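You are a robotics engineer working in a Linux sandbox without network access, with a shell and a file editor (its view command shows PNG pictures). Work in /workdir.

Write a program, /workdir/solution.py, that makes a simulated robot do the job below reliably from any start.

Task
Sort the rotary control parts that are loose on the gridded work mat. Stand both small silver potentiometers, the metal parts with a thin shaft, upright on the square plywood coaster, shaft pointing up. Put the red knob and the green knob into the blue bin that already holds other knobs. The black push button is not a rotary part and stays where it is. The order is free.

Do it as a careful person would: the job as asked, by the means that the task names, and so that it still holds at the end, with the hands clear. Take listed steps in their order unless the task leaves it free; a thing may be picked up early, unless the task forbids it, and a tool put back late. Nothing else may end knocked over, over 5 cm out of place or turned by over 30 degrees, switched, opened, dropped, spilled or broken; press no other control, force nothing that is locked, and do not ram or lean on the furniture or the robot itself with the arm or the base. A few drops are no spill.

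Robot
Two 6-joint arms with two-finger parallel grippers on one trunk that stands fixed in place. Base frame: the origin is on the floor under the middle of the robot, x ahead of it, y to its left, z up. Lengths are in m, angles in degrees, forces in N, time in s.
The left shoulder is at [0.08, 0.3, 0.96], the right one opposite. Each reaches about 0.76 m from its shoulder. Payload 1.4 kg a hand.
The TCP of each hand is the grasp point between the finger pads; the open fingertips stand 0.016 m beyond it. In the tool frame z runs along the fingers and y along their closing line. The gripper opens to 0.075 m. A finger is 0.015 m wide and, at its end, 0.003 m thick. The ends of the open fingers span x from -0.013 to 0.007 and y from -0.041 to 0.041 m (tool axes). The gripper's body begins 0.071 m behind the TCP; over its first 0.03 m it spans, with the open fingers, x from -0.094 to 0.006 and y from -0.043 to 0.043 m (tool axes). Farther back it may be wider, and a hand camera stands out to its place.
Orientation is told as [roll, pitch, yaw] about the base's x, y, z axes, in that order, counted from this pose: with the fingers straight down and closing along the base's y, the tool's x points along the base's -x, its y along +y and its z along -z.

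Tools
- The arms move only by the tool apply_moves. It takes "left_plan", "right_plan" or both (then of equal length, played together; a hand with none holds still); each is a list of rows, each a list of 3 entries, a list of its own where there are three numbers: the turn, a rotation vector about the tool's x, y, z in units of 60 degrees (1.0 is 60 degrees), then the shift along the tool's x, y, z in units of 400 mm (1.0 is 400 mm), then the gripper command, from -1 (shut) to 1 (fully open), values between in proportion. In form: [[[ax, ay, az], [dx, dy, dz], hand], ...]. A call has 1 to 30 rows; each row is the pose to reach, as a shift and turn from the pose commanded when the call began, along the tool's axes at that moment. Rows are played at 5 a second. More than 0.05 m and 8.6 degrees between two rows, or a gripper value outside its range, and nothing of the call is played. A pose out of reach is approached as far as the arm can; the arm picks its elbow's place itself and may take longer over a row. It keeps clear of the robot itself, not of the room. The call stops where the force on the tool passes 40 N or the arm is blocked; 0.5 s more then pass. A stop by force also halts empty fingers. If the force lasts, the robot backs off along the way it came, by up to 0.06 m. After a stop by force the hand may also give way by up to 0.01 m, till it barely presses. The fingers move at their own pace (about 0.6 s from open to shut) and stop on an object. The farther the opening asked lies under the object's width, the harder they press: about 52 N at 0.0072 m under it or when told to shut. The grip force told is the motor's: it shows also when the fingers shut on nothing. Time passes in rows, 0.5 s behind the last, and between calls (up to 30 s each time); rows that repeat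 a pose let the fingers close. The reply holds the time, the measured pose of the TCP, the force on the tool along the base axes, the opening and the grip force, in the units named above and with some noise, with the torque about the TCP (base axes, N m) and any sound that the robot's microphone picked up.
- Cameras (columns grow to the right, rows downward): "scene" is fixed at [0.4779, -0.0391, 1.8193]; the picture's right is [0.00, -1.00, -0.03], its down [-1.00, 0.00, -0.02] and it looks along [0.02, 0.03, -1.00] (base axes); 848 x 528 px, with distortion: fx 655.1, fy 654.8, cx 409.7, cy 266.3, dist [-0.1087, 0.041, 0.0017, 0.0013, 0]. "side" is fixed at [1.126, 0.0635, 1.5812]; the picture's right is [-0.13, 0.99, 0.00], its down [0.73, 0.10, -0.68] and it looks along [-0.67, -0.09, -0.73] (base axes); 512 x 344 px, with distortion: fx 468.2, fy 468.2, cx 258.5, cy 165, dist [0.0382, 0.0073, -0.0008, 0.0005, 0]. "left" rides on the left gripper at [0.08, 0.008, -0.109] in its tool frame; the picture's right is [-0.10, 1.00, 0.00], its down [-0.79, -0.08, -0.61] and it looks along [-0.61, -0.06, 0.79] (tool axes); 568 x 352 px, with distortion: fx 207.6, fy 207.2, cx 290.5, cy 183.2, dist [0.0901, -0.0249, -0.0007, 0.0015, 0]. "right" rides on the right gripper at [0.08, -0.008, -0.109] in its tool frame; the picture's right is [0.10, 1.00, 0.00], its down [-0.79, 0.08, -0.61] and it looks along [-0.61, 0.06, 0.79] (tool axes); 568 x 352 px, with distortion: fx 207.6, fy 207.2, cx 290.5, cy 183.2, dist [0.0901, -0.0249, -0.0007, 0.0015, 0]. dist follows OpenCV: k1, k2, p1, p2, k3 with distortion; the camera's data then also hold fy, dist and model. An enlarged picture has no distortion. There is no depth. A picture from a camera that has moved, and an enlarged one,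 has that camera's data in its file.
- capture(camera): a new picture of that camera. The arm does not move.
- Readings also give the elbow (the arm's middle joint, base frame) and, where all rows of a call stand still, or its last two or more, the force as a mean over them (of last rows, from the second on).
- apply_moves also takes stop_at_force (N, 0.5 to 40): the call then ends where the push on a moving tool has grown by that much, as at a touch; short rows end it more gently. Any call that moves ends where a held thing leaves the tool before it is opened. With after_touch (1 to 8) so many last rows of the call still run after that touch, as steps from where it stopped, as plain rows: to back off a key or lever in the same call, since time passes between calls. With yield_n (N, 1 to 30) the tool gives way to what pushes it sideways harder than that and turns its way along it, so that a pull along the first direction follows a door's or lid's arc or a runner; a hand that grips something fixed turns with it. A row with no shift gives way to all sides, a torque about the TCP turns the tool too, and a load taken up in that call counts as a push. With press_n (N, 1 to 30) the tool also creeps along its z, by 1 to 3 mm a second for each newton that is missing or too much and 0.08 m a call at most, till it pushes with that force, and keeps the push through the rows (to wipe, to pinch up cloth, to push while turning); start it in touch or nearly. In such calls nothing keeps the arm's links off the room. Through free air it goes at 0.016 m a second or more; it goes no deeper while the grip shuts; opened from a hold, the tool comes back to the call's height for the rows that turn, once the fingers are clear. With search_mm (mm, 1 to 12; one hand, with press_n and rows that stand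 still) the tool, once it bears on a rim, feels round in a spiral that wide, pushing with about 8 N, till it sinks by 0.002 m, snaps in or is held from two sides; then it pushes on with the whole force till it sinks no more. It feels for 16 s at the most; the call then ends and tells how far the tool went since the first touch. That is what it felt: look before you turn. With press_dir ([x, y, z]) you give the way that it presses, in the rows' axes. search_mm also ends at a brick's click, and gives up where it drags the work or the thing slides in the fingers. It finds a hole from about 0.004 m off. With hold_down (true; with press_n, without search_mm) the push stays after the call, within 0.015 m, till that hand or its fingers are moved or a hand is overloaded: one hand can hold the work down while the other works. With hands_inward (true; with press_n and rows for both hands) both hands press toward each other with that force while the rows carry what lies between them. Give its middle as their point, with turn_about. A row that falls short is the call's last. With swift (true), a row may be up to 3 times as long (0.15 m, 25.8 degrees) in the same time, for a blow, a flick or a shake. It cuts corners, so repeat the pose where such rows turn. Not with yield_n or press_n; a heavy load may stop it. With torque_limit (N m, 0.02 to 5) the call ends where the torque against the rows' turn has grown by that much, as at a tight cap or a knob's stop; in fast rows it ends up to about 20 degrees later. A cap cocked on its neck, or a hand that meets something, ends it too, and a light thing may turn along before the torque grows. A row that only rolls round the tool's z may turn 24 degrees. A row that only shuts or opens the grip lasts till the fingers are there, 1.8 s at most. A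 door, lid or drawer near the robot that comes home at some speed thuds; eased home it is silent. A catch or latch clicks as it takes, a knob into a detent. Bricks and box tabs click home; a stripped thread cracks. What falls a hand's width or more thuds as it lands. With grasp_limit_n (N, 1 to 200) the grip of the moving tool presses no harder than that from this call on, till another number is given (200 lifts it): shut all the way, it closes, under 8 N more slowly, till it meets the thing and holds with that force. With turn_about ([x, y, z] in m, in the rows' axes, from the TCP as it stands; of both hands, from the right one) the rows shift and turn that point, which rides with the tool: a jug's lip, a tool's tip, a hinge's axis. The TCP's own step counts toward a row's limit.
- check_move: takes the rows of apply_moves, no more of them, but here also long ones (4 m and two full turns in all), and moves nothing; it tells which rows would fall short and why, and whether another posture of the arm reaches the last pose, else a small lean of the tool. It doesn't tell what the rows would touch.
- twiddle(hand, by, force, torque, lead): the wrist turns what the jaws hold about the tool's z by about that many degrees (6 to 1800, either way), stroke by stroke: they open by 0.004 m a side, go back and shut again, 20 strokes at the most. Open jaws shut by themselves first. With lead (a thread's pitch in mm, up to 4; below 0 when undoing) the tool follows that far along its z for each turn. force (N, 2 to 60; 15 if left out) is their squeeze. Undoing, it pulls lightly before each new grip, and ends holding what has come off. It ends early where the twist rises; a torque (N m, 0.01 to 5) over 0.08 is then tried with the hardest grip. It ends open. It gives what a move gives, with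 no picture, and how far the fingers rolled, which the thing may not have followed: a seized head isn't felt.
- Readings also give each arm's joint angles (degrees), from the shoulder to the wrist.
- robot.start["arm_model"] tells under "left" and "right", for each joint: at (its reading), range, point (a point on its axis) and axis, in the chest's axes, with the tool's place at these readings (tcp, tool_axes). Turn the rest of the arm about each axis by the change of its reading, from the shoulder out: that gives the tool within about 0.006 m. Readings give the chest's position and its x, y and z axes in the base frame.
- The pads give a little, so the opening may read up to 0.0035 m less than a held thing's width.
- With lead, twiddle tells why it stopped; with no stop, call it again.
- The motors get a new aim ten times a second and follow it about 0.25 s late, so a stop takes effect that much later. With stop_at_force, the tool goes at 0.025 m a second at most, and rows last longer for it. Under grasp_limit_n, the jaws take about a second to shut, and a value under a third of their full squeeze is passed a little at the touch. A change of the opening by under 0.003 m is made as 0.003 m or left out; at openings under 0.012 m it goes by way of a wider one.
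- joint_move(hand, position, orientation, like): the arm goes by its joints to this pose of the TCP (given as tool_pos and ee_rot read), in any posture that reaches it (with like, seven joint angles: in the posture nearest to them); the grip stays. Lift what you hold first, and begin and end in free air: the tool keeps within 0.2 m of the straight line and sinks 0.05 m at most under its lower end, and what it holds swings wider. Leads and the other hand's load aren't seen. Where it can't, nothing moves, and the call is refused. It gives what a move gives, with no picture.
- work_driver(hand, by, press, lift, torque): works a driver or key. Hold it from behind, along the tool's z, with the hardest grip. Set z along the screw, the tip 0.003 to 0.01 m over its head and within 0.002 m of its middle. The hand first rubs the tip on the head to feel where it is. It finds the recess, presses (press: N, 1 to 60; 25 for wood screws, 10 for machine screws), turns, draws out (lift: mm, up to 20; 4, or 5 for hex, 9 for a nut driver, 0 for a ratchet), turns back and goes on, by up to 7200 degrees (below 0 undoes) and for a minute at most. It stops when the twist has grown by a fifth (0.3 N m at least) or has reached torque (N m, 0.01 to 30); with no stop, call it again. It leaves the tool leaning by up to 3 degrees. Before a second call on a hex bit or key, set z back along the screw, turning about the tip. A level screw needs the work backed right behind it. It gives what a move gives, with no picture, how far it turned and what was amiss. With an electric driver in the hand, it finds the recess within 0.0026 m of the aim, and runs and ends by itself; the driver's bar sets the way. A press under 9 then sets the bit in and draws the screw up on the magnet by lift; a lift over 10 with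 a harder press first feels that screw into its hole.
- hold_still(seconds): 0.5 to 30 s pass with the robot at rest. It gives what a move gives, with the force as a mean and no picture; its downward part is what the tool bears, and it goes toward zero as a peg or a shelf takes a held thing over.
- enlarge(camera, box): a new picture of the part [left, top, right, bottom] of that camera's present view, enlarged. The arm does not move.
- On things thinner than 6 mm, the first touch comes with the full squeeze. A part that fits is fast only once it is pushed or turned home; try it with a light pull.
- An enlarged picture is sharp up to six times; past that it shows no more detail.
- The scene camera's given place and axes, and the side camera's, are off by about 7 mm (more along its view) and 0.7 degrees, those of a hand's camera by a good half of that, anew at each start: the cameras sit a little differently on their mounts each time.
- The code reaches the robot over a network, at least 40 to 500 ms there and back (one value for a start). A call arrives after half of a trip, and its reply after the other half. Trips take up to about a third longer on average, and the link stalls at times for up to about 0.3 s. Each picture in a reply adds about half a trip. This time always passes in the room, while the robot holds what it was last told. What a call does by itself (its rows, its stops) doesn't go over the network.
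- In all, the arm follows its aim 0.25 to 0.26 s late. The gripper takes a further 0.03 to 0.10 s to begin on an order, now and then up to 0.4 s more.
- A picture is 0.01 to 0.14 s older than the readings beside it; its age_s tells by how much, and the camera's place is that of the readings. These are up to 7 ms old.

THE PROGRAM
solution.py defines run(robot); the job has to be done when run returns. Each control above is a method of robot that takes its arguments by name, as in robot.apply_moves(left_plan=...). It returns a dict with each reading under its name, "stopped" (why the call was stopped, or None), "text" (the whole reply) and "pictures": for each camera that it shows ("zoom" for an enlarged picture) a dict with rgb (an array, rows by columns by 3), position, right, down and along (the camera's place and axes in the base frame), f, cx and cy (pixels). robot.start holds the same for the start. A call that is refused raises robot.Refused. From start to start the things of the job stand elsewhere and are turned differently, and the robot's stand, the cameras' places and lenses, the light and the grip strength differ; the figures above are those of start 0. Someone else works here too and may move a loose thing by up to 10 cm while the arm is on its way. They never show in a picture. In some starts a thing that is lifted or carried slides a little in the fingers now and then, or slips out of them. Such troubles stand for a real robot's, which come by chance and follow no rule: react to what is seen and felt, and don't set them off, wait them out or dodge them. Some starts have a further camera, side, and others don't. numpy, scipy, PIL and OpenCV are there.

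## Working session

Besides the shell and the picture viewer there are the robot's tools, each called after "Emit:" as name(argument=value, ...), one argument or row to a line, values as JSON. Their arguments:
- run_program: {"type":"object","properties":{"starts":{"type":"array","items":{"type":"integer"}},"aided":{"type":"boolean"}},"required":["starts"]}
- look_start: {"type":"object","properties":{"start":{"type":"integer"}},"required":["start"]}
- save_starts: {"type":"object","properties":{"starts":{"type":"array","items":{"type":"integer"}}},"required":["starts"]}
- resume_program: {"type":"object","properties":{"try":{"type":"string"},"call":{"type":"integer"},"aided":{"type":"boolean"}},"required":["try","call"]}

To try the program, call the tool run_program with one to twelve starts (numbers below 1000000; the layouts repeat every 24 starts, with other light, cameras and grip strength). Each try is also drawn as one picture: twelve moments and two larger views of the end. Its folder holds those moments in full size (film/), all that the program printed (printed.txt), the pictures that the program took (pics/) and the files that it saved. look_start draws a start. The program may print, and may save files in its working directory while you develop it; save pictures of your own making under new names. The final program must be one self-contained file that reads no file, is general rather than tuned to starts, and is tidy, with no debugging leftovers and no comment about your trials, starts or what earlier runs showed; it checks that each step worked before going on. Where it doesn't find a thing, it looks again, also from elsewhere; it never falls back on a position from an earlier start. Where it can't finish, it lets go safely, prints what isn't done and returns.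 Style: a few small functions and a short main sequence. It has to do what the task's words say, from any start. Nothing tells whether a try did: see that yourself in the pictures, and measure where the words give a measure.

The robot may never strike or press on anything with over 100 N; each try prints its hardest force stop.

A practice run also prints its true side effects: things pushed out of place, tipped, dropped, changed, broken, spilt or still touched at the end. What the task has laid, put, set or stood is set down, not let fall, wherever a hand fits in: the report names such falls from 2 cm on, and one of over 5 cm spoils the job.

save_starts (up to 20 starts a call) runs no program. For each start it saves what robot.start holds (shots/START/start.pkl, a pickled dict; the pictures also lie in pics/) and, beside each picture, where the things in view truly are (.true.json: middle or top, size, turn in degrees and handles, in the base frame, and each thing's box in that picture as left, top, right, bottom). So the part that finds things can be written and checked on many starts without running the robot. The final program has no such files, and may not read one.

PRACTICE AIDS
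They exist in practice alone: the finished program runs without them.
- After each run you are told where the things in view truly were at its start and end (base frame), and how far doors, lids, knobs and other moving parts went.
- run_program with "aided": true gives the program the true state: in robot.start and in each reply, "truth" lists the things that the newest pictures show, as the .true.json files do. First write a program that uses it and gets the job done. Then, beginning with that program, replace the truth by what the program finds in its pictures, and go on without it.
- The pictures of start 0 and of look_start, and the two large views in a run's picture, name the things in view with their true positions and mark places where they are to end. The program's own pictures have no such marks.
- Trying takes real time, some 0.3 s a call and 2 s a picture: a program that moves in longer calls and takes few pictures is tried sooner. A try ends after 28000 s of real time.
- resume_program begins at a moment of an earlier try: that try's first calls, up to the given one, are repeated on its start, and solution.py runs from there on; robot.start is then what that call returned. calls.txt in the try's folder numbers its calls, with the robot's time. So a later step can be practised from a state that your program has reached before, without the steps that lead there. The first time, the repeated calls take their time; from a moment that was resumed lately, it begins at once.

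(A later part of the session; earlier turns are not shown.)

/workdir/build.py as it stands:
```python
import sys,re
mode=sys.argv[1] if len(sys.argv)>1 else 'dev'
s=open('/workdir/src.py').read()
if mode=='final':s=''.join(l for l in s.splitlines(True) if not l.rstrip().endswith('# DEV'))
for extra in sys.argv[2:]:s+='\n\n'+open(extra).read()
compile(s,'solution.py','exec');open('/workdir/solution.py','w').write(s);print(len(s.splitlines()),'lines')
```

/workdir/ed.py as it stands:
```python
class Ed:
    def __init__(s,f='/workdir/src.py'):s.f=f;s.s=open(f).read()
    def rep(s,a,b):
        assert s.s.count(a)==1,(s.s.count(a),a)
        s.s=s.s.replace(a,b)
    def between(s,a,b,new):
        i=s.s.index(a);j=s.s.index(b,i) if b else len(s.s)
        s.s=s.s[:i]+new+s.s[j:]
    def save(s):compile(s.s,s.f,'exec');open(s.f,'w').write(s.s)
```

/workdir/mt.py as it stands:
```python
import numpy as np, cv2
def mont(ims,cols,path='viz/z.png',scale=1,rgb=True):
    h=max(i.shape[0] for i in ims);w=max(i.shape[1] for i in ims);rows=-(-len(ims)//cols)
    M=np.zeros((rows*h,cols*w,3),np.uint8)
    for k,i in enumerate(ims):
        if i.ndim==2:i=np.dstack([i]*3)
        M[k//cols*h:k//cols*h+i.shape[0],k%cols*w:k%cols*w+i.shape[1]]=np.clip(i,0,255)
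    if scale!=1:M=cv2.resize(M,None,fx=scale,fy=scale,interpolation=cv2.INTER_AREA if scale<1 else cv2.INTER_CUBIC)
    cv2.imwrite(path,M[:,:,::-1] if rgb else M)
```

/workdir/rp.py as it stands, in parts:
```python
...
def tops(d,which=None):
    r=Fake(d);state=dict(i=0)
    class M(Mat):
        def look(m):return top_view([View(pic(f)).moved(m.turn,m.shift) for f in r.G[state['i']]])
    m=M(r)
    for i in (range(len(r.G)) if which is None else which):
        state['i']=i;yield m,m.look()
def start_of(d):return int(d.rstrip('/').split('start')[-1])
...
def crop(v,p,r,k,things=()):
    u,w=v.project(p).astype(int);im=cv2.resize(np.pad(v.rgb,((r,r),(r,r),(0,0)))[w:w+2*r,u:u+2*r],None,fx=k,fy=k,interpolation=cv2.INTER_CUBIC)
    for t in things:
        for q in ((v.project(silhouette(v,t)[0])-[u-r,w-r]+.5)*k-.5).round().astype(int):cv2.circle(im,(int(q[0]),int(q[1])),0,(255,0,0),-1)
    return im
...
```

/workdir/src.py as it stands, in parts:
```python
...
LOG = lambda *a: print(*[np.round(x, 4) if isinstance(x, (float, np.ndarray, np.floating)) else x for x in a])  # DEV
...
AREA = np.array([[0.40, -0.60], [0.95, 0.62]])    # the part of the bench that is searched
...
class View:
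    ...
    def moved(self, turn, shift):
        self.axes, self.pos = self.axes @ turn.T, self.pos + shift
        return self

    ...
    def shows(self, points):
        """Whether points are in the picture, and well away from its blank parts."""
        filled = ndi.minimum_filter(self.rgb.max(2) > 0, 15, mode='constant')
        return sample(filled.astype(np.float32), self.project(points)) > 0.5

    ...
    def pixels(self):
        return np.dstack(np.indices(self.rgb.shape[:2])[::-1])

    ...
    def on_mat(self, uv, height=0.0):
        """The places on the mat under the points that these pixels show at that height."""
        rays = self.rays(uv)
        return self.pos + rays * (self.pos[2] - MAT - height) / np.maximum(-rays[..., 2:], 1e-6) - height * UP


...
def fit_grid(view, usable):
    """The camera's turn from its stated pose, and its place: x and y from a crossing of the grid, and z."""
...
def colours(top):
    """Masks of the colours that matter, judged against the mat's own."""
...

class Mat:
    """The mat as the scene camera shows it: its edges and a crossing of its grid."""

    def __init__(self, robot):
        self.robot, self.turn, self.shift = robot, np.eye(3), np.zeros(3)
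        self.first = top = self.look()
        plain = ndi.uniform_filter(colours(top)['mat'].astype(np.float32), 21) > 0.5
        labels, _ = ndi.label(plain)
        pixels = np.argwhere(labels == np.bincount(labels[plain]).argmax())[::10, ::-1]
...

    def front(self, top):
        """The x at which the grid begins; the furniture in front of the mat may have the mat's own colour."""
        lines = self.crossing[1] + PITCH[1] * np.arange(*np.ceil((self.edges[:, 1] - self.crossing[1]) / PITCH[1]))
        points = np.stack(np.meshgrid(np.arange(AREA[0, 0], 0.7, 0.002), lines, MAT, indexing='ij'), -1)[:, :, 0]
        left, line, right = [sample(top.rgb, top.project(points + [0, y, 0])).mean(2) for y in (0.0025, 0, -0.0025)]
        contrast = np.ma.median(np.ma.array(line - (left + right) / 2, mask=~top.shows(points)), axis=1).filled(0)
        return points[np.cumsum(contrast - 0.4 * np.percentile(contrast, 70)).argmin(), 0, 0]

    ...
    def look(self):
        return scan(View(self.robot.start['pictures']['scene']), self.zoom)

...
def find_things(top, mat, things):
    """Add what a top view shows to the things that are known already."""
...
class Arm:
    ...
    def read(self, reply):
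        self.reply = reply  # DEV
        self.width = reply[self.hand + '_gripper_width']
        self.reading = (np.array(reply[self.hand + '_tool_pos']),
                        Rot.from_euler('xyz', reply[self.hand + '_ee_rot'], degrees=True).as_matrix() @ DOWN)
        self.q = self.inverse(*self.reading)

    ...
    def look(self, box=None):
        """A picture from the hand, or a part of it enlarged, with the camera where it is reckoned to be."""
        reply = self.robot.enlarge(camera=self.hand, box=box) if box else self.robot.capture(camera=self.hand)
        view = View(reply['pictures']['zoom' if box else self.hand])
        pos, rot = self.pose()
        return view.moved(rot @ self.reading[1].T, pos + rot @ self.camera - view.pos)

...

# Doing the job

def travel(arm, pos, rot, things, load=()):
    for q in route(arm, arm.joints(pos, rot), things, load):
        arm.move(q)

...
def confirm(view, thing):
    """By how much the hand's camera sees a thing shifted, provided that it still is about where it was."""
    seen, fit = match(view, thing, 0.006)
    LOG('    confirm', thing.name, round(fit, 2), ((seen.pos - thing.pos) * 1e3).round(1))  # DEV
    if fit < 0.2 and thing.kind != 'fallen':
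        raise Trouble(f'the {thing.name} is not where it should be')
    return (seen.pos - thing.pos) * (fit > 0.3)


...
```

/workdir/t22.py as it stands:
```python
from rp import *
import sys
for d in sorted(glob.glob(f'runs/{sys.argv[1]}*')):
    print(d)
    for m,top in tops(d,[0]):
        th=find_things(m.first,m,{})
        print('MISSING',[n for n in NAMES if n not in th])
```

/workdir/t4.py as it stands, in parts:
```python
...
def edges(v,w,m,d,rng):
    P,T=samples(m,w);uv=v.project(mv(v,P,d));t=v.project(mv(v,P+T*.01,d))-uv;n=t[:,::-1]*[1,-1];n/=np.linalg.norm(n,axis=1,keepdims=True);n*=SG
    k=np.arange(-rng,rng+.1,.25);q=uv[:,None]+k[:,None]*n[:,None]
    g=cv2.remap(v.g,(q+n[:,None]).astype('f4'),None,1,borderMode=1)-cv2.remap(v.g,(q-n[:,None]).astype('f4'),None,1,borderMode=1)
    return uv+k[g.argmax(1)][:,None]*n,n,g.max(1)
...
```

```bash
cd /workdir && (python t7.py 2 5 9 10 14 15 19 21 0 1 > a.txt &) ; sleep 3; cat > p2.py <<'E'
from ed import Ed
e=Ed()
e.rep('''(drop / 0.007) ** 2) for x in (0.019, 0.03, 0.055)
               for y in (-0.022, -0.011, 0, 0.011, 0.022) for drop in (0, 0.007, 0.014)]''','''(drop / 0.005) ** 2) for x in (0.019, 0.03, 0.055)
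               for y in (-0.022, -0.011, 0, 0.011, 0.022) for drop in (0, 0.006, 0.012)]''')
e.rep('''22 + (drop / 0.007) ** 2) for x in (0.016, 0.033)
                for y in (-0.03, -0.018, 0, 0.018, 0.03) for drop in (0.002, 0.008, 0.014)]''','''22 + (drop / 0.005) ** 2) for x in (0.016, 0.033)
                for y in (-0.03, -0.018, 0, 0.018, 0.03) for drop in (0.002, 0.008)]''')
e.save()
E
python p2.py; python t7.py 2 5 9 10 14 15 19 21 0 1 > b.txt; sleep 20; cat a.txt; echo; cat b.txt
```

```text
2 34 lp 6 t54/56 | lp 4 t54/56 | rk 18 t48/58 dz14 x-1 y-22 | lk> 15 t50/44 | rk 8 t48/58 dz14 x-1 y22 
5 22 lp 1 t40/40 | lp 1 t48/48 | lk 18 t48/56 dz7 x10 y-22 | lk 20 t52/58 dz14 x-1 y11 
9 13 lp 1 t38/38 | lp 2 t50/50 | lk 31 t48/58 dz20 x-53 y18 | rk 37 t52/62 dz26 x-53 y-30 
10 38 lp 1 t46/46 | lp 3 t52/52 | rk 16 t48/56 dz7 x10 y22 | lk> 23 t52/46 | rk 15 t48/58 dz14 x-1 y-22 
14 17 lp 2 t50/50 | lp 4 t54/56 | rk 12 t48/58 dz14 x-1 y-22 | rk 8 t48/58 dz14 x-1 y22 
15 38 lp 1 t44/44 | lp 2 t50/50 | rk 16 t48/56 dz7 x10 y22 | lk> 21 t48/44 | rk 15 t48/58 dz14 x-1 y-22 
19 20 lp 2 t48/48 | lp 3 t52/54 | lk 26 t44/48 dz20 x-53 y0 | lk 9 t50/58 dz14 x-1 y-11 
21 44 lp 2 t46/46 | lp 2 t50/50 | rk 15 t48/56 dz7 x10 y22 | lk> 20 t46/44 | rk 15 t48/58 dz14 x-1 y-22 
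0 40 lp 1 t36/36 | lp 3 t34/34 | rk 4 t44/46 dz7 x-1 y0 | rk 3 t44/50 dz0 x35 y0 
1 26 lp 1 t44/44 | lp 2 t50/50 | rk 5 t44/46 dz7 x-1 y0 | rk 10 t52/52 dz7 x35 y0 

2 31 lp 6 t54/56 | lp 4 t54/56 | rk 23 t48/58 dz12 x-1 y-22 | lk> 17 t50/44 | rk 10 t48/58 dz12 x-1 y22 
5 19 lp 1 t40/40 | lp 1 t48/48 | lk 21 t48/56 dz6 x10 y-22 | lk 23 t52/58 dz12 x-1 y22 
9 21 lp 1 t38/38 | lp 2 t50/50 | lk 39 t48/58 dz20 x-53 y18 | rk> 46 t50/46 | lk 39 t48/62 dz20 x-36 y-18 
10 34 lp 1 t46/46 | lp 3 t52/52 | rk 18 t48/56 dz6 x-1 y-22 | lk> 15 t52/46 | rk 7 t48/56 dz6 x10 y22 
14 15 lp 2 t50/50 | lp 4 t54/56 | rk 15 t48/56 dz6 x10 y22 | rk 11 t48/58 dz12 x-1 y-22 
15 36 lp 1 t44/44 | lp 2 t50/50 | rk 20 t48/56 dz6 x-1 y-22 | lk> 13 t48/44 | rk 8 t48/56 dz6 x10 y22 
19 15 lp 2 t48/48 | lp 3 t52/54 | lk 27 t44/48 dz20 x-53 y0 | lk 12 t50/58 dz12 x-1 y-11 
21 41 lp 2 t46/46 | lp 2 t50/50 | rk 17 t48/56 dz6 x10 y22 | lk> 21 t46/44 | rk 16 t48/58 dz12 x-1 y-22 
0 33 lp 1 t36/36 | lp 3 t34/34 | rk 5 t44/46 dz6 x-1 y0 | rk 3 t44/50 dz0 x35 y0 
1 30 lp 1 t44/44 | lp 2 t50/50 | rk 6 t44/46 dz6 x-1 y0 | rk 10 t52/52 dz0 x35 y0 
```

```bash
cd /workdir && cat > t25.py <<'E'
import glob,re,collections,numpy as np
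D=collections.defaultdict(list)
for f in glob.glob('runs/02[34]*/printed.txt'):
    for m in re.finditer(r'confirm (.*?) (-?[\d.]+) \[(.*)\]',open(f).read()):
        k=m[1].split()[-1]; D[k].append((float(m[2]),np.hypot(*[float(x) for x in m[3].split()[:2]]).round(1)))
for k,v in D.items():
    v.sort(); print(k,len(v),[x[0] for x in v[:14]],'max shift',sorted(x[1] for x in v if x[0]>.2)[-5:])
E
python t25.py; grep -h "grid \[" runs/02[34]*/printed.txt | awk '{gsub(/\[|\]/," ");print ($2<$3?$2:$3), $4}' | sort -n | head -8 | tr '\n' ';'; grep -h "grid \[" runs/02[34]*/printed.txt | awk '{gsub(/\[|\]/," ");print $4}' | sort -n | head -8 | tr '\n' ';'; grep -h "Looking again" runs/02[34]*/printed.txt | sort | uniq -c; grep -c SEARCH runs/024*/printed.txt
```

```text
potentiometer 51 [0.01, 0.02, 0.05, 0.06, 0.07, 0.25, 0.26, 0.27, 0.27, 0.27, 0.27, 0.28, 0.28, 0.29] max shift [np.float64(1.3), np.float64(1.3), np.float64(1.4), np.float64(1.5), np.float64(2.7)]
coaster 46 [0.5, 0.52, 0.52, 0.53, 0.53, 0.53, 0.54, 0.54, 0.54, 0.55, 0.55, 0.55, 0.55, 0.56] max shift [np.float64(7.0), np.float64(7.5), np.float64(8.4), np.float64(8.4), np.float64(8.6)]
knob 52 [0.01, 0.11, 0.46, 0.46, 0.48, 0.49, 0.49, 0.5, 0.5, 0.5, 0.5, 0.51, 0.51, 0.51] max shift [np.float64(1.5), np.float64(1.5), np.float64(1.6), np.float64(1.7), np.float64(2.1)]
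bin 44 [0.29, 0.33, 0.34, 0.34, 0.35, 0.35, 0.38, 0.39, 0.4, 0.4, 0.41, 0.42, 0.42, 0.42] max shift [np.float64(3.1), np.float64(3.3), np.float64(3.9), np.float64(4.0), np.float64(4.8)]
75 0.93;85 0.99;97 1.0;98 1.0;115 1.0;135 0.99;148 1.0;149 1.0;0.79;0.81;0.84;0.86;0.86;0.87;0.87;0.88;      1 Looking again: the first potentiometer is not where it should be.
      2 Looking again: the green knob is not where it should be.
      4 Looking again: the second potentiometer is not where it should be.
      1 Looking again: the things are not clear in the picture.
runs/024_start289/printed.txt:0
runs/024_start290/printed.txt:0
runs/024_start293/printed.txt:0
runs/024_start297/printed.txt:0
runs/024_start298/printed.txt:0
runs/024_start299/printed.txt:0
runs/024_start302/printed.txt:0
runs/024_start303/printed.txt:0
runs/024_start304/printed.txt:0
runs/024_start307/printed.txt:0
runs/024_start309/printed.txt:0
runs/024_start311/printed.txt:0
```

```bash
cd /workdir && cat > p3.py <<'E'
from ed import Ed
e=Ed()
e.between('''class Mat:''','''    def front(self, top):''','''def extent(top):
    """Two opposite corners of the mat. It is taken to go on where nothing else is seen beside it."""
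    places = top.on_mat(top.pixels())
    plain = ndi.uniform_filter(colours(top)['mat'].astype(np.float32), 21) > 0.5
    labels, _ = ndi.label(plain)
    corners = np.percentile(places[labels == np.bincount(labels[plain]).argmax(), :2], [1, 99], axis=0)
    other = places[top.shows(places) & ~plain & (places[..., 0] > corners[0, 0] + 0.1)]
    for side, way in enumerate((-1, 1)):
        if (np.abs(other[:, 1] - corners[side, 1] - 0.03 * way) < 0.01).sum() < 2000:
            corners[side, 1] = AREA[side, 1]
    return corners


class Mat:
    """The mat as the scene camera shows it: its edges and a crossing of its grid."""

    def __init__(self, robot):
        self.robot, self.turn, self.shift = robot, np.eye(3), np.zeros(3)
        self.first = top = self.look()
        self.edges = extent(top)
        self.turn, place = fit_grid(top, self.covers)
        self.crossing, self.shift[2] = top.pos[:2] - place[:2], place[2] - top.pos[2]
        self.edges = extent(top.moved(self.turn, self.shift))
        self.edges[0, 0] = self.front(top)
        LOG('mat edges', self.edges.ravel(), 'crossing', self.crossing)  # DEV

''')
e.rep('''    if fit < 0.2 and thing.kind != 'fallen':
''','''    if fit < LEAST_FITS[thing.kind]:
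''')
e.rep('''# Doing the job
''','''# Doing the job

LEAST_FITS = {'pot': 0.17, 'fallen': -1, 'knob': 0.28, 'coaster': 0.32, 'bin': 0.2}   # of outlines, seen from a hand

''')
e.save()
E
python p3.py && grep -n -A6 "^# Doing the job" src.py && python t22.py 024 | grep "edges\|MISS" | paste - - && python build.py final && (python -m pyflakes solution.py 2>/dev/null || echo no pyflakes); grep -n "LOG\|DEV\|pickle\|reply" solution.py; awk 'length>130' solution.py | wc -l
```

```text
875:# Doing the job
876-
877-LEAST_FITS = {'pot': 0.17, 'fallen': -1, 'knob': 0.28, 'coaster': 0.32, 'bin': 0.2}   # of outlines, seen from a hand
878-
879-
880-def travel(arm, pos, rot, things, load=()):
881-    for q in route(arm, arm.joints(pos, rot), things, load):
mat edges [ 0.51   -0.6     0.9544  0.62  ] crossing [ 0.4858 -0.1602]	MISSING []
mat edges [ 0.528  -0.6     0.9498  0.62  ] crossing [ 0.477  -0.1956]	MISSING []
mat edges [ 0.496  -0.2855  0.9491  0.62  ] crossing [0.5943 0.5262]	MISSING []
mat edges [ 0.552  -0.3212  0.933   0.62  ] crossing [0.7007 0.2662]	MISSING []
mat edges [ 0.498  -0.3806  0.9316  0.62  ] crossing [0.7464 0.1563]	MISSING []
mat edges [ 0.498 -0.6    0.948  0.62 ] crossing [0.6457 0.2529]	MISSING []
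mat edges [ 0.548  -0.6     0.9411  0.62  ] crossing [0.6464 0.1703]	MISSING []
mat edges [ 0.5    -0.3775  0.9435  0.62  ] crossing [0.7977 0.0823]	MISSING []
mat edges [ 0.496  -0.512   0.9453  0.62  ] crossing [ 0.6934 -0.0038]	MISSING []
mat edges [ 0.51   -0.3147  0.9493  0.62  ] crossing [0.6083 0.4713]	MISSING []
mat edges [ 0.51   -0.3871  0.959   0.62  ] crossing [0.3606 0.0745]	MISSING []
mat edges [ 0.502  -0.6     0.9308  0.62  ] crossing [0.7262 0.1547]	MISSING []
1041 lines
no pyflakes
519:    def read(self, reply):
520:        self.width = reply[self.hand + '_gripper_width']
521:        self.reading = (np.array(reply[self.hand + '_tool_pos']),
522:                        Rot.from_euler('xyz', reply[self.hand + '_ee_rot'], degrees=True).as_matrix() @ DOWN)
536:            reply = self.robot.apply_moves(**{self.hand + '_plan': rows}, **options)
540:        self.read(reply)
541:        if reply['stopped']:
543:            raise Trouble(f"the {self.hand} arm was stopped: {reply['stopped']}")
588:        reply = self.robot.enlarge(camera=self.hand, box=box) if box else self.robot.capture(camera=self.hand)
589:        view = View(reply['pictures']['zoom' if box else self.hand])
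1
```

```bash
cd /workdir && grep -h "mat edges" runs/024*/printed.txt; cat > t26.py <<'E'
from rp import *
from mt import mont
ims=[]
for st in (289,290,302,297):
    d=glob.glob(f'runs/024*start{st}')[0]
    for m,top in tops(d,[0]): ims.append(top.rgb.copy())
mont(ims,2,scale=0.4,rgb=True)
E
python t26.py >/dev/null
```

```text
mat edges [ 0.51   -0.6     0.9543  0.62  ] crossing [ 0.4857 -0.1602]
mat edges [ 0.528 -0.6    0.95   0.62 ] crossing [ 0.4772 -0.1956]
mat edges [ 0.496  -0.2854  0.9492  0.62  ] crossing [0.5944 0.5262]
mat edges [ 0.552  -0.3209  0.9331  0.62  ] crossing [0.676  0.2665]
mat edges [ 0.498  -0.3804  0.9316  0.62  ] crossing [0.7464 0.1565]
mat edges [ 0.498  -0.6     0.9481  0.62  ] crossing [0.6458 0.2531]
mat edges [ 0.548  -0.6     0.9412  0.62  ] crossing [0.6216 0.1706]
mat edges [ 0.5    -0.3774  0.9434  0.62  ] crossing [0.7975 0.0823]
mat edges [ 0.496  -0.5117  0.9452  0.62  ] crossing [ 0.6933 -0.0038]
mat edges [ 0.51   -0.3148  0.949   0.62  ] crossing [0.608  0.4712]
mat edges [ 0.51   -0.387   0.9591  0.62  ] crossing [0.3607 0.0745]
mat edges [ 0.504  -0.6     0.9309  0.62  ] crossing [0.7262 0.1547]
```

View /workdir/viz/z.png

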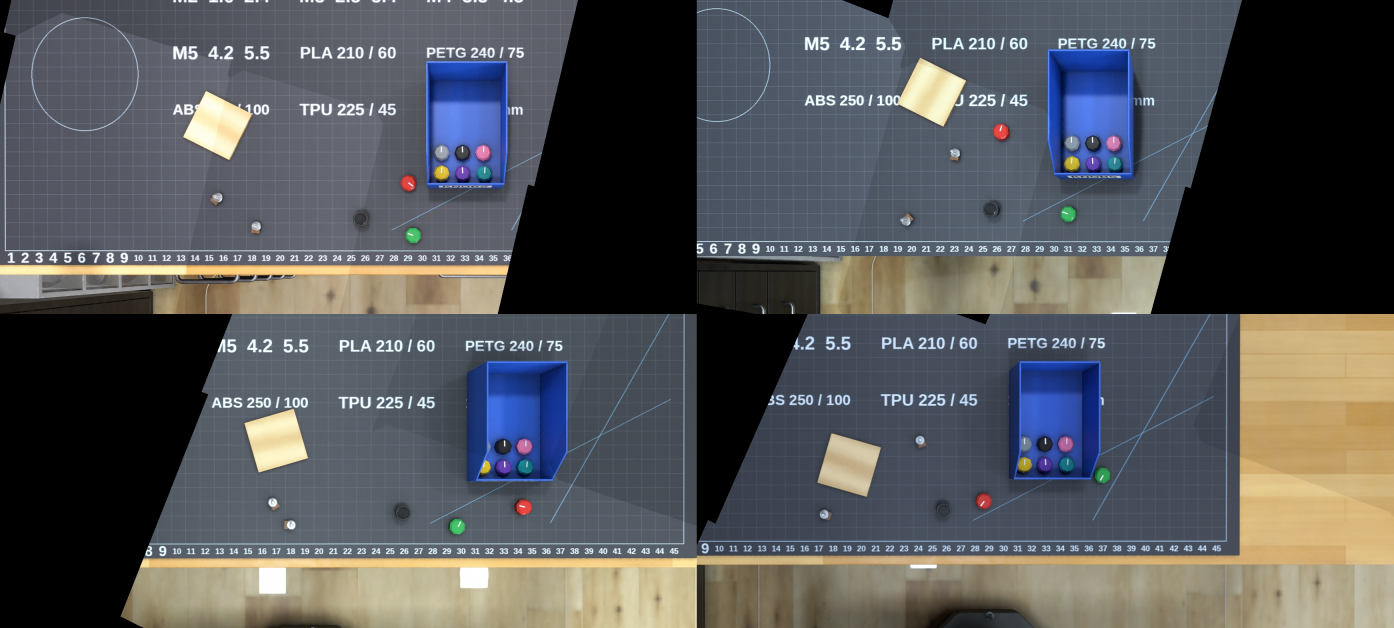

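```bash
cd /workdir && cp src.py old/src_v5.py && python build.py final
```

```text
1041 lines
```

Emit:
run_program(
  starts=[5001,5002,5003,5004,5005,5006,5007,5008,5009,5010,5011,5012],
)

```text
start 5001: the program ran to its end; ended at 423 s after 188 calls; force stops 0; side effects: none; picture: runs/025_start5001/film.png
truly, at the start (base frame, m): potentiometer middle [0.727, 0.233, 0.824], turned -68.0 degrees; plywood coaster middle [0.684, 0.357, 0.815], turned 74.0 degrees; potentiometer middle [0.598, 0.4, 0.824], turned -20.0 degrees; molded knob middle [0.666, -0.084, 0.819], turned 61.0 degrees; bin for knobs top [0.755, 0.012, 0.816], turned -90.0 degrees; molded knob middle [0.621, 0.122, 0.819], turned 53.0 degrees; arcade button middle [0.605, 0.192, 0.823], turned -90.0 degrees; molded knob middle [0.684, 0.053, 0.822], turned -94.0 degrees; molded knob middle [0.684, -0.022, 0.822], turned -94.0 degrees; molded knob middle [0.684, 0.016, 0.822], turned -87.0 degrees; molded knob middle [0.72, 0.053, 0.822], turned -90.0 degrees; molded knob middle [0.72, -0.02, 0.822], turned -91.0 degrees; molded knob middle [0.72, 0.016, 0.822], turned -88.0 degrees; gridded work mat middle [0.835, 0.257, 0.811], turned -90.0 degrees
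truly, at the end (base frame, m): potentiometer middle [0.692, 0.364, 0.829], turned -55.0 degrees; plywood coaster middle [0.684, 0.357, 0.815], turned 74.0 degrees; potentiometer middle [0.656, 0.342, 0.829], turned -41.0 degrees; molded knob middle [0.707, -0.018, 0.834], turned 45.0 degrees; bin for knobs top [0.755, 0.012, 0.816], turned -90.0 degrees; molded knob middle [0.702, 0.034, 0.829], turned 24.0 degrees; arcade button middle [0.605, 0.192, 0.823], turned -90.0 degrees
truly, parts that move: wide cabinet first drawer slides from 0 (shut) to 317 (open) mm: 0 at the start, 0 to 0 on the way, 0 at the end
Looking again: the second potentiometer is not where it should be.
All four parts are in their places.

start 5002: the program ran to its end; ended at 386 s after 154 calls; force stops 0; side effects: none; picture: runs/025_start5002/film.png
truly, at the start (base frame, m): potentiometer middle [0.572, 0.167, 0.824], turned -170.0 degrees; plywood coaster middle [0.724, 0.352, 0.815], turned 113.0 degrees; potentiometer middle [0.521, 0.381, 0.824], turned -122.0 degrees; molded knob middle [0.559, -0.071, 0.819], turned 150.0 degrees; bin for knobs top [0.705, -0.053, 0.816], turned -90.0 degrees; molded knob middle [0.692, 0.052, 0.819], turned -10.0 degrees; arcade button middle [0.555, 0.127, 0.823], turned -90.0 degrees; molded knob middle [0.634, -0.087, 0.822], turned -94.0 degrees; molded knob middle [0.634, -0.049, 0.822], turned -87.0 degrees; molded knob middle [0.67, -0.085, 0.822], turned -91.0 degrees; molded knob middle [0.67, -0.049, 0.822], turned -88.0 degrees; molded knob middle [0.634, -0.012, 0.822], turned -94.0 degrees; molded knob middle [0.67, -0.012, 0.822], turned -90.0 degrees; bin for knobs middle [0.705, -0.053, 0.858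], turned -90.0 degrees; gridded work mat middle [0.785, 0.192, 0.811], turned -90.0 degrees; middle cabinet first drawer middle [0.697, 0.4, 0.595], slid to 0.0 (shut 0.0, open 0.383)
truly, at the end (base frame, m): potentiometer middle [0.75, 0.342, 0.829], turned -155.0 degrees; plywood coaster middle [0.724, 0.352, 0.815], turned 114.0 degrees; potentiometer middle [0.698, 0.36, 0.829], turned -127.0 degrees; molded knob middle [0.714, -0.029, 0.822], turned 150.0 degrees; bin for knobs top [0.705, -0.053, 0.816], turned -90.0 degrees; molded knob middle [0.704, -0.078, 0.822], turned -58.0 degrees; arcade button middle [0.555, 0.127, 0.823], turned -90.0 degrees
truly, parts that move: middle cabinet first drawer slides from 0 (shut) to 383 (open) mm: 0 at the start, 0 to 0 on the way, 0 at the end; wide cabinet first drawer slides from 0 (shut) to 317 (open) mm: 0 at the start, 0 to 0 on the way, 0 at the end
All four parts are in their places.

start 5003: the program ran to its end; ended at 306 s after 127 calls; force stops 0; side effects: none; picture: runs/025_start5003/film.png
truly, at the start (base frame, m): potentiometer middle [0.59, -0.051, 0.824], turned -41.0 degrees; plywood coaster middle [0.705, 0.043, 0.815], turned -79.0 degrees; potentiometer middle [0.527, 0.029, 0.824], turned -33.0 degrees; molded knob middle [0.545, -0.344, 0.819], turned 111.0 degrees; bin for knobs top [0.705, -0.253, 0.816], turned -90.0 degrees; molded knob middle [0.561, -0.146, 0.819], turned 126.0 degrees; molded knob middle [0.634, -0.287, 0.822], turned -94.0 degrees; molded knob middle [0.634, -0.249, 0.822], turned -87.0 degrees; molded knob middle [0.634, -0.212, 0.822], turned -94.0 degrees; molded knob middle [0.67, -0.285, 0.822], turned -91.0 degrees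; arcade button middle [0.555, -0.073, 0.823], turned -90.0 degrees; molded knob middle [0.67, -0.249, 0.822], turned -88.0 degrees; molded knob middle [0.67, -0.212, 0.822], turned -90.0 degrees; bin for knobs middle [0.705, -0.253, 0.858], turned -90.0 degrees; middle cabinet first drawer middle [0.697, 0.45, 0.595], slid to 0.0 (shut 0.0, open 0.383)
truly, at the end (base frame, m): potentiometer middle [0.714, 0.046, 0.829], turned -2.0 degrees; plywood coaster middle [0.705, 0.043, 0.815], turned -79.0 degrees; potentiometer middle [0.682, 0.059, 0.829], turned -27.0 degrees; molded knob middle [0.706, -0.25, 0.822], turned 115.0 degrees; bin for knobs top [0.705, -0.253, 0.816], turned -90.0 degrees; molded knob middle [0.74, -0.253, 0.822], turned 111.0 degrees; molded knob middle [0.634, -0.287, 0.822], turned -94.0 degrees; molded knob middle [0.634, -0.249, 0.822], turned -87.0 degrees; molded knob middle [0.634, -0.212, 0.822], turned -94.0 degrees; molded knob middle [0.67, -0.285, 0.822], turned -91.0 degrees; molded knob middle [0.67, -0.249, 0.822], turned -88.0 degrees; arcade button middle [0.555, -0.073, 0.823], turned -90.0 degrees; molded knob middle [0.67, -0.212, 0.822], turned -90.0 degrees
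truly, parts that move: middle cabinet first drawer slides from 0 (shut) to 383 (open) mm: 0 at the start, 0 to 0 on the way, 0 at the end; wide cabinet first drawer slides from 0 (shut) to 317 (open) mm: 0 at the start, 0 to 0 on the way, 0 at the end
All four parts are in their places.

start 5004: the program ran to its end; ended at 323 s after 140 calls; force stops 0; side effects: none; picture: runs/025_start5004/film.png
truly, at the start (base frame, m): potentiometer middle [0.631, 0.199, 0.824], turned -54.0 degrees; plywood coaster middle [0.733, 0.272, 0.815], turned -88.0 degrees; potentiometer middle [0.66, 0.064, 0.824], turned -173.0 degrees; molded knob middle [0.559, -0.264, 0.819], turned -38.0 degrees; bin for knobs top [0.705, -0.185, 0.816], turned -90.0 degrees; molded knob middle [0.604, 0.039, 0.819], turned -26.0 degrees; molded knob middle [0.634, -0.219, 0.822], turned -94.0 degrees; molded knob middle [0.634, -0.181, 0.822], turned -87.0 degrees; molded knob middle [0.634, -0.144, 0.822], turned -94.0 degrees; molded knob middle [0.67, -0.217, 0.822], turned -91.0 degrees; molded knob middle [0.67, -0.181, 0.822], turned -88.0 degrees; molded knob middle [0.67, -0.144, 0.822], turned -90.0 degrees; arcade button middle [0.555, -0.005, 0.823], turned -90.0 degrees; bin for knobs middle [0.705, -0.185, 0.858], turned -90.0 degrees; middle cabinet first drawer middle [0.697, 0.35, 0.595], slid to 0.0 (shut 0.0, open 0.383); wide cabinet first drawer middle [0.684, -0.26, 0.543], slid to 0.0 (shut 0.0, open 0.317)
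truly, at the end (base frame, m): potentiometer middle [0.711, 0.29, 0.829], turned -46.0 degrees; plywood coaster middle [0.733, 0.272, 0.815], turned -88.0 degrees; potentiometer middle [0.714, 0.25, 0.829], turned -149.0 degrees; molded knob middle [0.71, -0.182, 0.822], turned -41.0 degrees; bin for knobs top [0.705, -0.185, 0.816], turned -90.0 degrees; molded knob middle [0.738, -0.185, 0.822], turned -58.0 degrees; molded knob middle [0.634, -0.219, 0.822], turned -94.0 degrees; molded knob middle [0.634, -0.181, 0.822], turned -87.0 degrees; molded knob middle [0.67, -0.217, 0.822], turned -91.0 degrees; molded knob middle [0.634, -0.144, 0.822], turned -94.0 degrees; molded knob middle [0.67, -0.181, 0.822], turned -88.0 degrees
truly, parts that move: middle cabinet first drawer slides from 0 (shut) to 383 (open) mm: 0 at the start, 0 to 0 on the way, 0 at the end; wide cabinet first drawer slides from 0 (shut) to 317 (open) mm: 0 at the start, 0 to 0 on the way, 0 at the end; middle cabinet second drawer slides from 0 (shut) to 383 (open) mm: 0 at the start, 0 to 0 on the way, 0 at the end
All four parts are in their places.

start 5005: the program ran to its end; ended at 418 s after 157 calls; force stops 0; side effects: none; picture: runs/025_start5005/film.png
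truly, at the start (base frame, m): potentiometer middle [0.534, -0.054, 0.824], turned -19.0 degrees; plywood coaster middle [0.7, 0.058, 0.815], turned 38.0 degrees; potentiometer middle [0.589, 0.107, 0.824], turned 172.0 degrees; molded knob middle [0.581, -0.132, 0.819], turned 23.0 degrees; bin for knobs top [0.716, -0.18, 0.816], turned -90.0 degrees; molded knob middle [0.666, -0.041, 0.819], turned -60.0 degrees; molded knob middle [0.645, -0.214, 0.822], turned -94.0 degrees; molded knob middle [0.645, -0.176, 0.822], turned -87.0 degrees; molded knob middle [0.645, -0.139, 0.822], turned -94.0 degrees; molded knob middle [0.681, -0.212, 0.822], turned -91.0 degrees; molded knob middle [0.681, -0.176, 0.822], turned -88.0 degrees; molded knob middle [0.681, -0.139, 0.822], turned -90.0 degrees; arcade button middle [0.566, 0.0, 0.823], turned -90.0 degrees; bin for knobs middle [0.716, -0.18, 0.858], turned -90.0 degrees
truly, at the end (base frame, m): potentiometer middle [0.705, 0.049, 0.829], turned 6.0 degrees; plywood coaster middle [0.7, 0.058, 0.815], turned 38.0 degrees; potentiometer middle [0.672, 0.061, 0.829], turned 174.0 degrees; molded knob middle [0.71, -0.181, 0.822], turned 13.0 degrees; bin for knobs top [0.716, -0.18, 0.816], turned -90.0 degrees; molded knob middle [0.75, -0.182, 0.822], turned -73.0 degrees; molded knob middle [0.645, -0.214, 0.822], turned -94.0 degrees; molded knob middle [0.645, -0.176, 0.822], turned -87.0 degrees; molded knob middle [0.681, -0.212, 0.822], turned -91.0 degrees; molded knob middle [0.645, -0.139, 0.822], turned -94.0 degrees
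truly, parts that move: middle cabinet first drawer slides from 0 (shut) to 383 (open) mm: 0 at the start, 0 to 0 on the way, 0 at the end; wide cabinet first drawer slides from 0 (shut) to 317 (open) mm: 0 at the start, 0 to 0 on the way, 0 at the end
Looking again: the first potentiometer is not where it should be.
All four parts are in their places.

start 5006: the program ran to its end; ended at 329 s after 146 calls; force stops 0; side effects: none; picture: runs/025_start5006/film.png
truly, at the start (base frame, m): potentiometer middle [0.623, 0.137, 0.824], turned -57.0 degrees; plywood coaster middle [0.731, 0.131, 0.815], turned -74.0 degrees; potentiometer middle [0.584, 0.105, 0.824], turned 179.0 degrees; molded knob middle [0.581, -0.184, 0.819], turned -117.0 degrees; bin for knobs top [0.755, -0.268, 0.816], turned -90.0 degrees; molded knob middle [0.615, -0.3, 0.819], turned -16.0 degrees; molded knob middle [0.684, -0.302, 0.822], turned -94.0 degrees; molded knob middle [0.684, -0.264, 0.822], turned -87.0 degrees; molded knob middle [0.684, -0.227, 0.822], turned -94.0 degrees; arcade button middle [0.605, -0.088, 0.823], turned -90.0 degrees; molded knob middle [0.72, -0.3, 0.822], turned -91.0 degrees; molded knob middle [0.72, -0.264, 0.822], turned -88.0 degrees; molded knob middle [0.72, -0.227, 0.822], turned -90.0 degrees; bin for knobs middle [0.755, -0.268, 0.858], turned -90.0 degrees
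truly, at the end (base frame, m): potentiometer middle [0.715, 0.102, 0.829], turned -37.0 degrees; plywood coaster middle [0.731, 0.131, 0.815], turned -74.0 degrees; potentiometer middle [0.709, 0.143, 0.829], turned -169.0 degrees; molded knob middle [0.754, -0.25, 0.822], turned -109.0 degrees; bin for knobs top [0.755, -0.268, 0.816], turned -90.0 degrees; molded knob middle [0.755, -0.287, 0.822], turned -25.0 degrees; molded knob middle [0.684, -0.302, 0.822], turned -94.0 degrees; molded knob middle [0.684, -0.264, 0.822], turned -87.0 degrees; molded knob middle [0.684, -0.227, 0.822], turned -94.0 degrees; arcade button middle [0.605, -0.088, 0.823], turned -90.0 degrees; molded knob middle [0.72, -0.3, 0.822], turned -91.0 degrees
truly, parts that move: middle cabinet first drawer slides from 0 (shut) to 383 (open) mm: 0 at the start, 0 to 0 on the way, 0 at the end; wide cabinet first drawer slides from 0 (shut) to 317 (open) mm: 0 at the start, 0 to 0 on the way, 0 at the end; middle cabinet second drawer slides from 0 (shut) to 383 (open) mm: 0 at the start, 0 to 0 on the way, 0 at the end
All four parts are in their places.

start 5007: the program ran to its end; ended at 384 s after 168 calls; force stops 0; side effects: none; picture: runs/025_start5007/film.png
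truly, at the start (base frame, m): potentiometer middle [0.619, 0.178, 0.824], turned 156.0 degrees; plywood coaster middle [0.708, 0.171, 0.815], turned 8.0 degrees; potentiometer middle [0.558, 0.37, 0.824], turned 6.0 degrees; molded knob middle [0.648, 0.064, 0.819], turned 123.0 degrees; bin for knobs top [0.705, -0.047, 0.816], turned -90.0 degrees; molded knob middle [0.544, -0.073, 0.819], turned -25.0 degrees; arcade button middle [0.555, 0.133, 0.823], turned -90.0 degrees; molded knob middle [0.634, -0.081, 0.822], turned -94.0 degrees; molded knob middle [0.634, -0.043, 0.822], turned -87.0 degrees; molded knob middle [0.67, -0.079, 0.822], turned -91.0 degrees; molded knob middle [0.67, -0.043, 0.822], turned -88.0 degrees; molded knob middle [0.634, -0.006, 0.822], turned -94.0 degrees; molded knob middle [0.67, -0.006, 0.822], turned -90.0 degrees; gridded work mat middle [0.785, 0.198, 0.811], turned -90.0 degrees; bin for knobs middle [0.705, -0.047, 0.858], turned -90.0 degrees; middle cabinet first drawer middle [0.697, 0.35, 0.595], slid to 0.0 (shut 0.0, open 0.383)
truly, at the end (base frame, m): potentiometer middle [0.685, 0.188, 0.829], turned 155.0 degrees; plywood coaster middle [0.708, 0.171, 0.815], turned 8.0 degrees; potentiometer middle [0.689, 0.146, 0.829], turned -1.0 degrees; molded knob middle [0.7, -0.051, 0.822], turned 104.0 degrees; bin for knobs top [0.705, -0.047, 0.816], turned -90.0 degrees; molded knob middle [0.647, -0.049, 0.834], turned -35.0 degrees; arcade button middle [0.555, 0.133, 0.823], turned -90.0 degrees
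truly, parts that move: middle cabinet first drawer slides from 0 (shut) to 383 (open) mm: 0 at the start, 0 to 0 on the way, 0 at the end; wide cabinet first drawer slides from 0 (shut) to 317 (open) mm: 0 at the start, 0 to 0 on the way, 0 at the end
Looking again: the second potentiometer is not where it should be.
All four parts are in their places.

start 5008: the program ran to its end; ended at 359 s after 143 calls; force stops 0; side effects: none; picture: runs/025_start5008/film.png
truly, at the start (base frame, m): potentiometer middle [0.536, 0.066, 0.824], turned -48.0 degrees; plywood coaster middle [0.68, 0.068, 0.815], turned -118.0 degrees; potentiometer middle [0.552, 0.215, 0.824], turned -20.0 degrees; molded knob middle [0.534, -0.127, 0.819], turned 15.0 degrees; bin for knobs top [0.695, -0.18, 0.816], turned -90.0 degrees; molded knob middle [0.662, -0.065, 0.819], turned 50.0 degrees; molded knob middle [0.624, -0.214, 0.822], turned -94.0 degrees; molded knob middle [0.624, -0.176, 0.822], turned -87.0 degrees; molded knob middle [0.66, -0.212, 0.822], turned -91.0 degrees; molded knob middle [0.624, -0.139, 0.822], turned -94.0 degrees; molded knob middle [0.66, -0.176, 0.822], turned -88.0 degrees; molded knob middle [0.66, -0.139, 0.822], turned -90.0 degrees; bin for knobs middle [0.695, -0.18, 0.858], turned -90.0 degrees; arcade button middle [0.545, 0.0, 0.823], turned -90.0 degrees
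truly, at the end (base frame, m): potentiometer middle [0.666, 0.099, 0.829], turned -47.0 degrees; plywood coaster middle [0.68, 0.068, 0.815], turned -118.0 degrees; potentiometer middle [0.649, 0.06, 0.829], turned -37.0 degrees; molded knob middle [0.691, -0.177, 0.822], turned -3.0 degrees; bin for knobs top [0.695, -0.18, 0.816], turned -90.0 degrees; molded knob middle [0.732, -0.18, 0.822], turned 66.0 degrees; molded knob middle [0.624, -0.214, 0.822], turned -94.0 degrees; molded knob middle [0.624, -0.176, 0.822], turned -87.0 degrees; molded knob middle [0.66, -0.212, 0.822], turned -91.0 degrees; molded knob middle [0.624, -0.139, 0.822], turned -94.0 degrees; molded knob middle [0.66, -0.176, 0.822], turned -88.0 degrees; molded knob middle [0.66, -0.139, 0.822], turned -90.0 degrees
truly, parts that move: middle cabinet first drawer slides from 0 (shut) to 383 (open) mm: 0 at the start, 0 to 0 on the way, 0 at the end; wide cabinet first drawer slides from 0 (shut) to 317 (open) mm: 0 at the start, 0 to 0 on the way, 0 at the end
Looking again: the first potentiometer is not where it should be.
All four parts are in their places.

start 5009: the program ran to its end; ended at 330 s after 143 calls; force stops 0; side effects: none; picture: runs/025_start5009/film.png
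truly, at the start (base frame, m): potentiometer middle [0.664, -0.014, 0.824], turned 80.0 degrees; plywood coaster middle [0.737, 0.122, 0.815], turned 4.0 degrees; potentiometer middle [0.663, 0.225, 0.824], turned 168.0 degrees; molded knob middle [0.547, -0.129, 0.819], turned -129.0 degrees; bin for knobs top [0.705, -0.201, 0.816], turned -90.0 degrees; molded knob middle [0.589, -0.077, 0.819], turned -90.0 degrees; molded knob middle [0.634, -0.235, 0.822], turned -94.0 degrees; molded knob middle [0.634, -0.197, 0.822], turned -87.0 degrees; molded knob middle [0.634, -0.16, 0.822], turned -94.0 degrees; molded knob middle [0.67, -0.233, 0.822], turned -91.0 degrees; molded knob middle [0.67, -0.197, 0.822], turned -88.0 degrees; molded knob middle [0.67, -0.16, 0.822], turned -90.0 degrees; arcade button middle [0.555, -0.021, 0.823], turned -90.0 degrees; bin for knobs middle [0.705, -0.201, 0.858], turned -90.0 degrees; middle cabinet first drawer middle [0.697, 0.45, 0.595], slid to 0.0 (shut 0.0, open 0.383)
truly, at the end (base frame, m): potentiometer middle [0.719, 0.101, 0.829], turned 106.0 degrees; plywood coaster middle [0.737, 0.122, 0.815], turned 4.0 degrees; potentiometer middle [0.715, 0.14, 0.829], turned 147.0 degrees; molded knob middle [0.701, -0.2, 0.822], turned -151.0 degrees; bin for knobs top [0.705, -0.201, 0.816], turned -90.0 degrees; molded knob middle [0.734, -0.202, 0.822], turned -115.0 degrees; molded knob middle [0.634, -0.235, 0.822], turned -94.0 degrees; molded knob middle [0.634, -0.197, 0.822], turned -87.0 degrees; molded knob middle [0.67, -0.233, 0.822], turned -91.0 degrees; molded knob middle [0.634, -0.16, 0.822], turned -94.0 degrees; molded knob middle [0.672, -0.197, 0.822], turned -87.0 degrees
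truly, parts that move: middle cabinet first drawer slides from 0 (shut) to 383 (open) mm: 0 at the start, 0 to 0 on the way, 0 at the end; wide cabinet first drawer slides from 0 (shut) to 317 (open) mm: 0 at the start, 0 to 0 on the way, 0 at the end
All four parts are in their places.

start 5010: the program ran to its end; ended at 355 s after 133 calls; force stops 0; side effects: none; picture: runs/025_start5010/film.png
truly, at the start (base frame, m): potentiometer middle [0.567, 0.04, 0.824], turned -146.0 degrees; plywood coaster middle [0.681, 0.242, 0.815], turned 148.0 degrees; potentiometer middle [0.543, 0.234, 0.824], turned 174.0 degrees; molded knob middle [0.538, -0.191, 0.819], turned 1.0 degrees; bin for knobs top [0.705, -0.234, 0.816], turned -90.0 degrees; molded knob middle [0.693, -0.083, 0.819], turned 164.0 degrees; molded knob middle [0.634, -0.268, 0.822], turned -94.0 degrees; molded knob middle [0.634, -0.23, 0.822], turned -87.0 degrees; molded knob middle [0.634, -0.193, 0.822], turned -94.0 degrees; molded knob middle [0.67, -0.266, 0.822], turned -91.0 degrees; molded knob middle [0.67, -0.23, 0.822], turned -88.0 degrees; arcade button middle [0.555, -0.054, 0.823], turned -90.0 degrees; molded knob middle [0.67, -0.193, 0.822], turned -90.0 degrees; bin for knobs middle [0.705, -0.234, 0.858], turned -90.0 degrees; middle cabinet first drawer middle [0.697, 0.2, 0.595], slid to 0.0 (shut 0.0, open 0.383)
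truly, at the end (base frame, m): potentiometer middle [0.692, 0.245, 0.829], turned -108.0 degrees; plywood coaster middle [0.681, 0.242, 0.815], turned 148.0 degrees; potentiometer middle [0.655, 0.235, 0.829], turned 175.0 degrees; molded knob middle [0.701, -0.234, 0.822], turned -11.0 degrees; bin for knobs top [0.705, -0.234, 0.816], turned -90.0 degrees; molded knob middle [0.738, -0.235, 0.822], turned 146.0 degrees; molded knob middle [0.634, -0.268, 0.822], turned -94.0 degrees; molded knob middle [0.634, -0.23, 0.822], turned -87.0 degrees; molded knob middle [0.634, -0.193, 0.822], turned -94.0 degrees; molded knob middle [0.67, -0.266, 0.822], turned -91.0 degrees; molded knob middle [0.67, -0.23, 0.822], turned -88.0 degrees; molded knob middle [0.67, -0.193, 0.822], turned -90.0 degrees; arcade button middle [0.555, -0.054, 0.823], turned -90.0 degrees; bin for knobs middle [0.705, -0.234, 0.858], turned -90.0 degrees
truly, parts that move: middle cabinet first drawer slides from 0 (shut) to 383 (open) mm: 0 at the start, 0 to 0 on the way, 0 at the end; middle cabinet second drawer slides from 0 (shut) to 383 (open) mm: 0 at the start, 0 to 0 on the way, 0 at the end
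All four parts are in their places.

start 5011: the program ran to its end; ended at 344 s after 144 calls; force stops 0; side effects: none; picture: runs/025_start5011/film.png
truly, at the start (base frame, m): potentiometer middle [0.668, 0.199, 0.824], turned -72.0 degrees; plywood coaster middle [0.744, 0.365, 0.815], turned -53.0 degrees; potentiometer middle [0.582, 0.399, 0.824], turned 143.0 degrees; molded knob middle [0.535, -0.042, 0.819], turned -133.0 degrees; bin for knobs top [0.705, 0.011, 0.816], turned -90.0 degrees; molded knob middle [0.711, 0.138, 0.819], turned -129.0 degrees; arcade button middle [0.555, 0.191, 0.823], turned -90.0 degrees; molded knob middle [0.634, 0.052, 0.822], turned -94.0 degrees; molded knob middle [0.67, 0.052, 0.822], turned -90.0 degrees; molded knob middle [0.634, -0.023, 0.822], turned -94.0 degrees; molded knob middle [0.634, 0.015, 0.822], turned -87.0 degrees; gridded work mat middle [0.785, 0.256, 0.811], turned -90.0 degrees; molded knob middle [0.67, 0.015, 0.822], turned -88.0 degrees; molded knob middle [0.67, -0.021, 0.822], turned -91.0 degrees; middle cabinet first drawer middle [0.697, 0.4, 0.595], slid to 0.0 (shut 0.0, open 0.383); bin for knobs middle [0.705, 0.011, 0.858], turned -90.0 degrees
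truly, at the end (base frame, m): potentiometer middle [0.751, 0.37, 0.829], turned -60.0 degrees; plywood coaster middle [0.744, 0.365, 0.815], turned -54.0 degrees; potentiometer middle [0.714, 0.369, 0.829], turned 136.0 degrees; molded knob middle [0.654, 0.01, 0.834], turned -108.0 degrees; bin for knobs top [0.705, 0.011, 0.816], turned -90.0 degrees; molded knob middle [0.699, 0.011, 0.822], turned -105.0 degrees; arcade button middle [0.555, 0.191, 0.823], turned -90.0 degrees
truly, parts that move: middle cabinet first drawer slides from 0 (shut) to 383 (open) mm: 0 at the start, 0 to 0 on the way, 0 at the end; wide cabinet first drawer slides from 0 (shut) to 317 (open) mm: 0 at the start, 0 to 0 on the way, 0 at the end
Looking again: the first potentiometer is not where it should be.
All four parts are in their places.

start 5012: the program ran to its end; ended at 332 s after 130 calls; force stops 0; side effects: none; picture: runs/025_start5012/film.png
truly, at the start (base frame, m): potentiometer middle [0.523, 0.0, 0.824], turned -26.0 degrees; plywood coaster middle [0.706, 0.166, 0.815], turned 142.0 degrees; potentiometer middle [0.595, 0.12, 0.824], turned 42.0 degrees; molded knob middle [0.547, -0.316, 0.819], turned 34.0 degrees; bin for knobs top [0.705, -0.287, 0.816], turned -90.0 degrees; molded knob middle [0.674, -0.154, 0.819], turned 168.0 degrees; molded knob middle [0.634, -0.283, 0.822], turned -87.0 degrees; molded knob middle [0.634, -0.321, 0.822], turned -94.0 degrees; molded knob middle [0.634, -0.246, 0.822], turned -94.0 degrees; arcade button middle [0.555, -0.107, 0.823], turned -90.0 degrees; molded knob middle [0.67, -0.283, 0.822], turned -88.0 degrees; molded knob middle [0.67, -0.319, 0.822], turned -91.0 degrees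; molded knob middle [0.67, -0.246, 0.822], turned -90.0 degrees; bin for knobs middle [0.705, -0.287, 0.858], turned -90.0 degrees; middle cabinet first drawer middle [0.697, 0.4, 0.595], slid to 0.0 (shut 0.0, open 0.383)
truly, at the end (base frame, m): potentiometer middle [0.676, 0.164, 0.829], turned 6.0 degrees; plywood coaster middle [0.706, 0.166, 0.815], turned 142.0 degrees; potentiometer middle [0.713, 0.161, 0.829], turned 61.0 degrees; molded knob middle [0.712, -0.286, 0.822], turned 27.0 degrees; bin for knobs top [0.705, -0.287, 0.816], turned -90.0 degrees; molded knob middle [0.739, -0.31, 0.822], turned 146.0 degrees; molded knob middle [0.634, -0.321, 0.822], turned -94.0 degrees; molded knob middle [0.634, -0.283, 0.822], turned -87.0 degrees; molded knob middle [0.634, -0.246, 0.822], turned -94.0 degrees; arcade button middle [0.555, -0.107, 0.823], turned -90.0 degrees; molded knob middle [0.67, -0.319, 0.822], turned -91.0 degrees; molded knob middle [0.67, -0.283, 0.822], turned -88.0 degrees; molded knob middle [0.67, -0.246, 0.822], turned -90.0 degrees; bin for knobs middle [0.705, -0.287, 0.858], turned -90.0 degrees
truly, parts that move: middle cabinet first drawer slides from 0 (shut) to 383 (open) mm: 0 at the start, 0 to 0 on the way, 0 at the end; wide cabinet first drawer slides from 0 (shut) to 317 (open) mm: 0 at the start, 0 to 0 on the way, 0 at the end; middle cabinet second drawer slides from 0 (shut) to 383 (open) mm: 0 at the start, 0 to 0 on the way, 0 at the end
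All four parts are in their places.
```

```bash
cd /workdir; cat > t27.py <<'E'
from rp import *
from mt import mont
import sys
src.LOG=lambda *a:None
ims=[]
for d in sorted(glob.glob(f'runs/{sys.argv[1]}*')):
    for m,top in tops(d,[-1]):
        th=find_things(top,m,{})
        a=crop(top,th['coaster'].pos,95,1.5); b=cv2.resize(crop(top,th['bin'].pos+[0,0,.03],170,1),a.shape[:2])
        cv2.putText(a,str(start_of(d)),(4,20),0,.7,(255,60,60),2); ims+= [a,b]
mont(ims,6,rgb=True)
E
python t27.py 025
```

```text
(no output)
```

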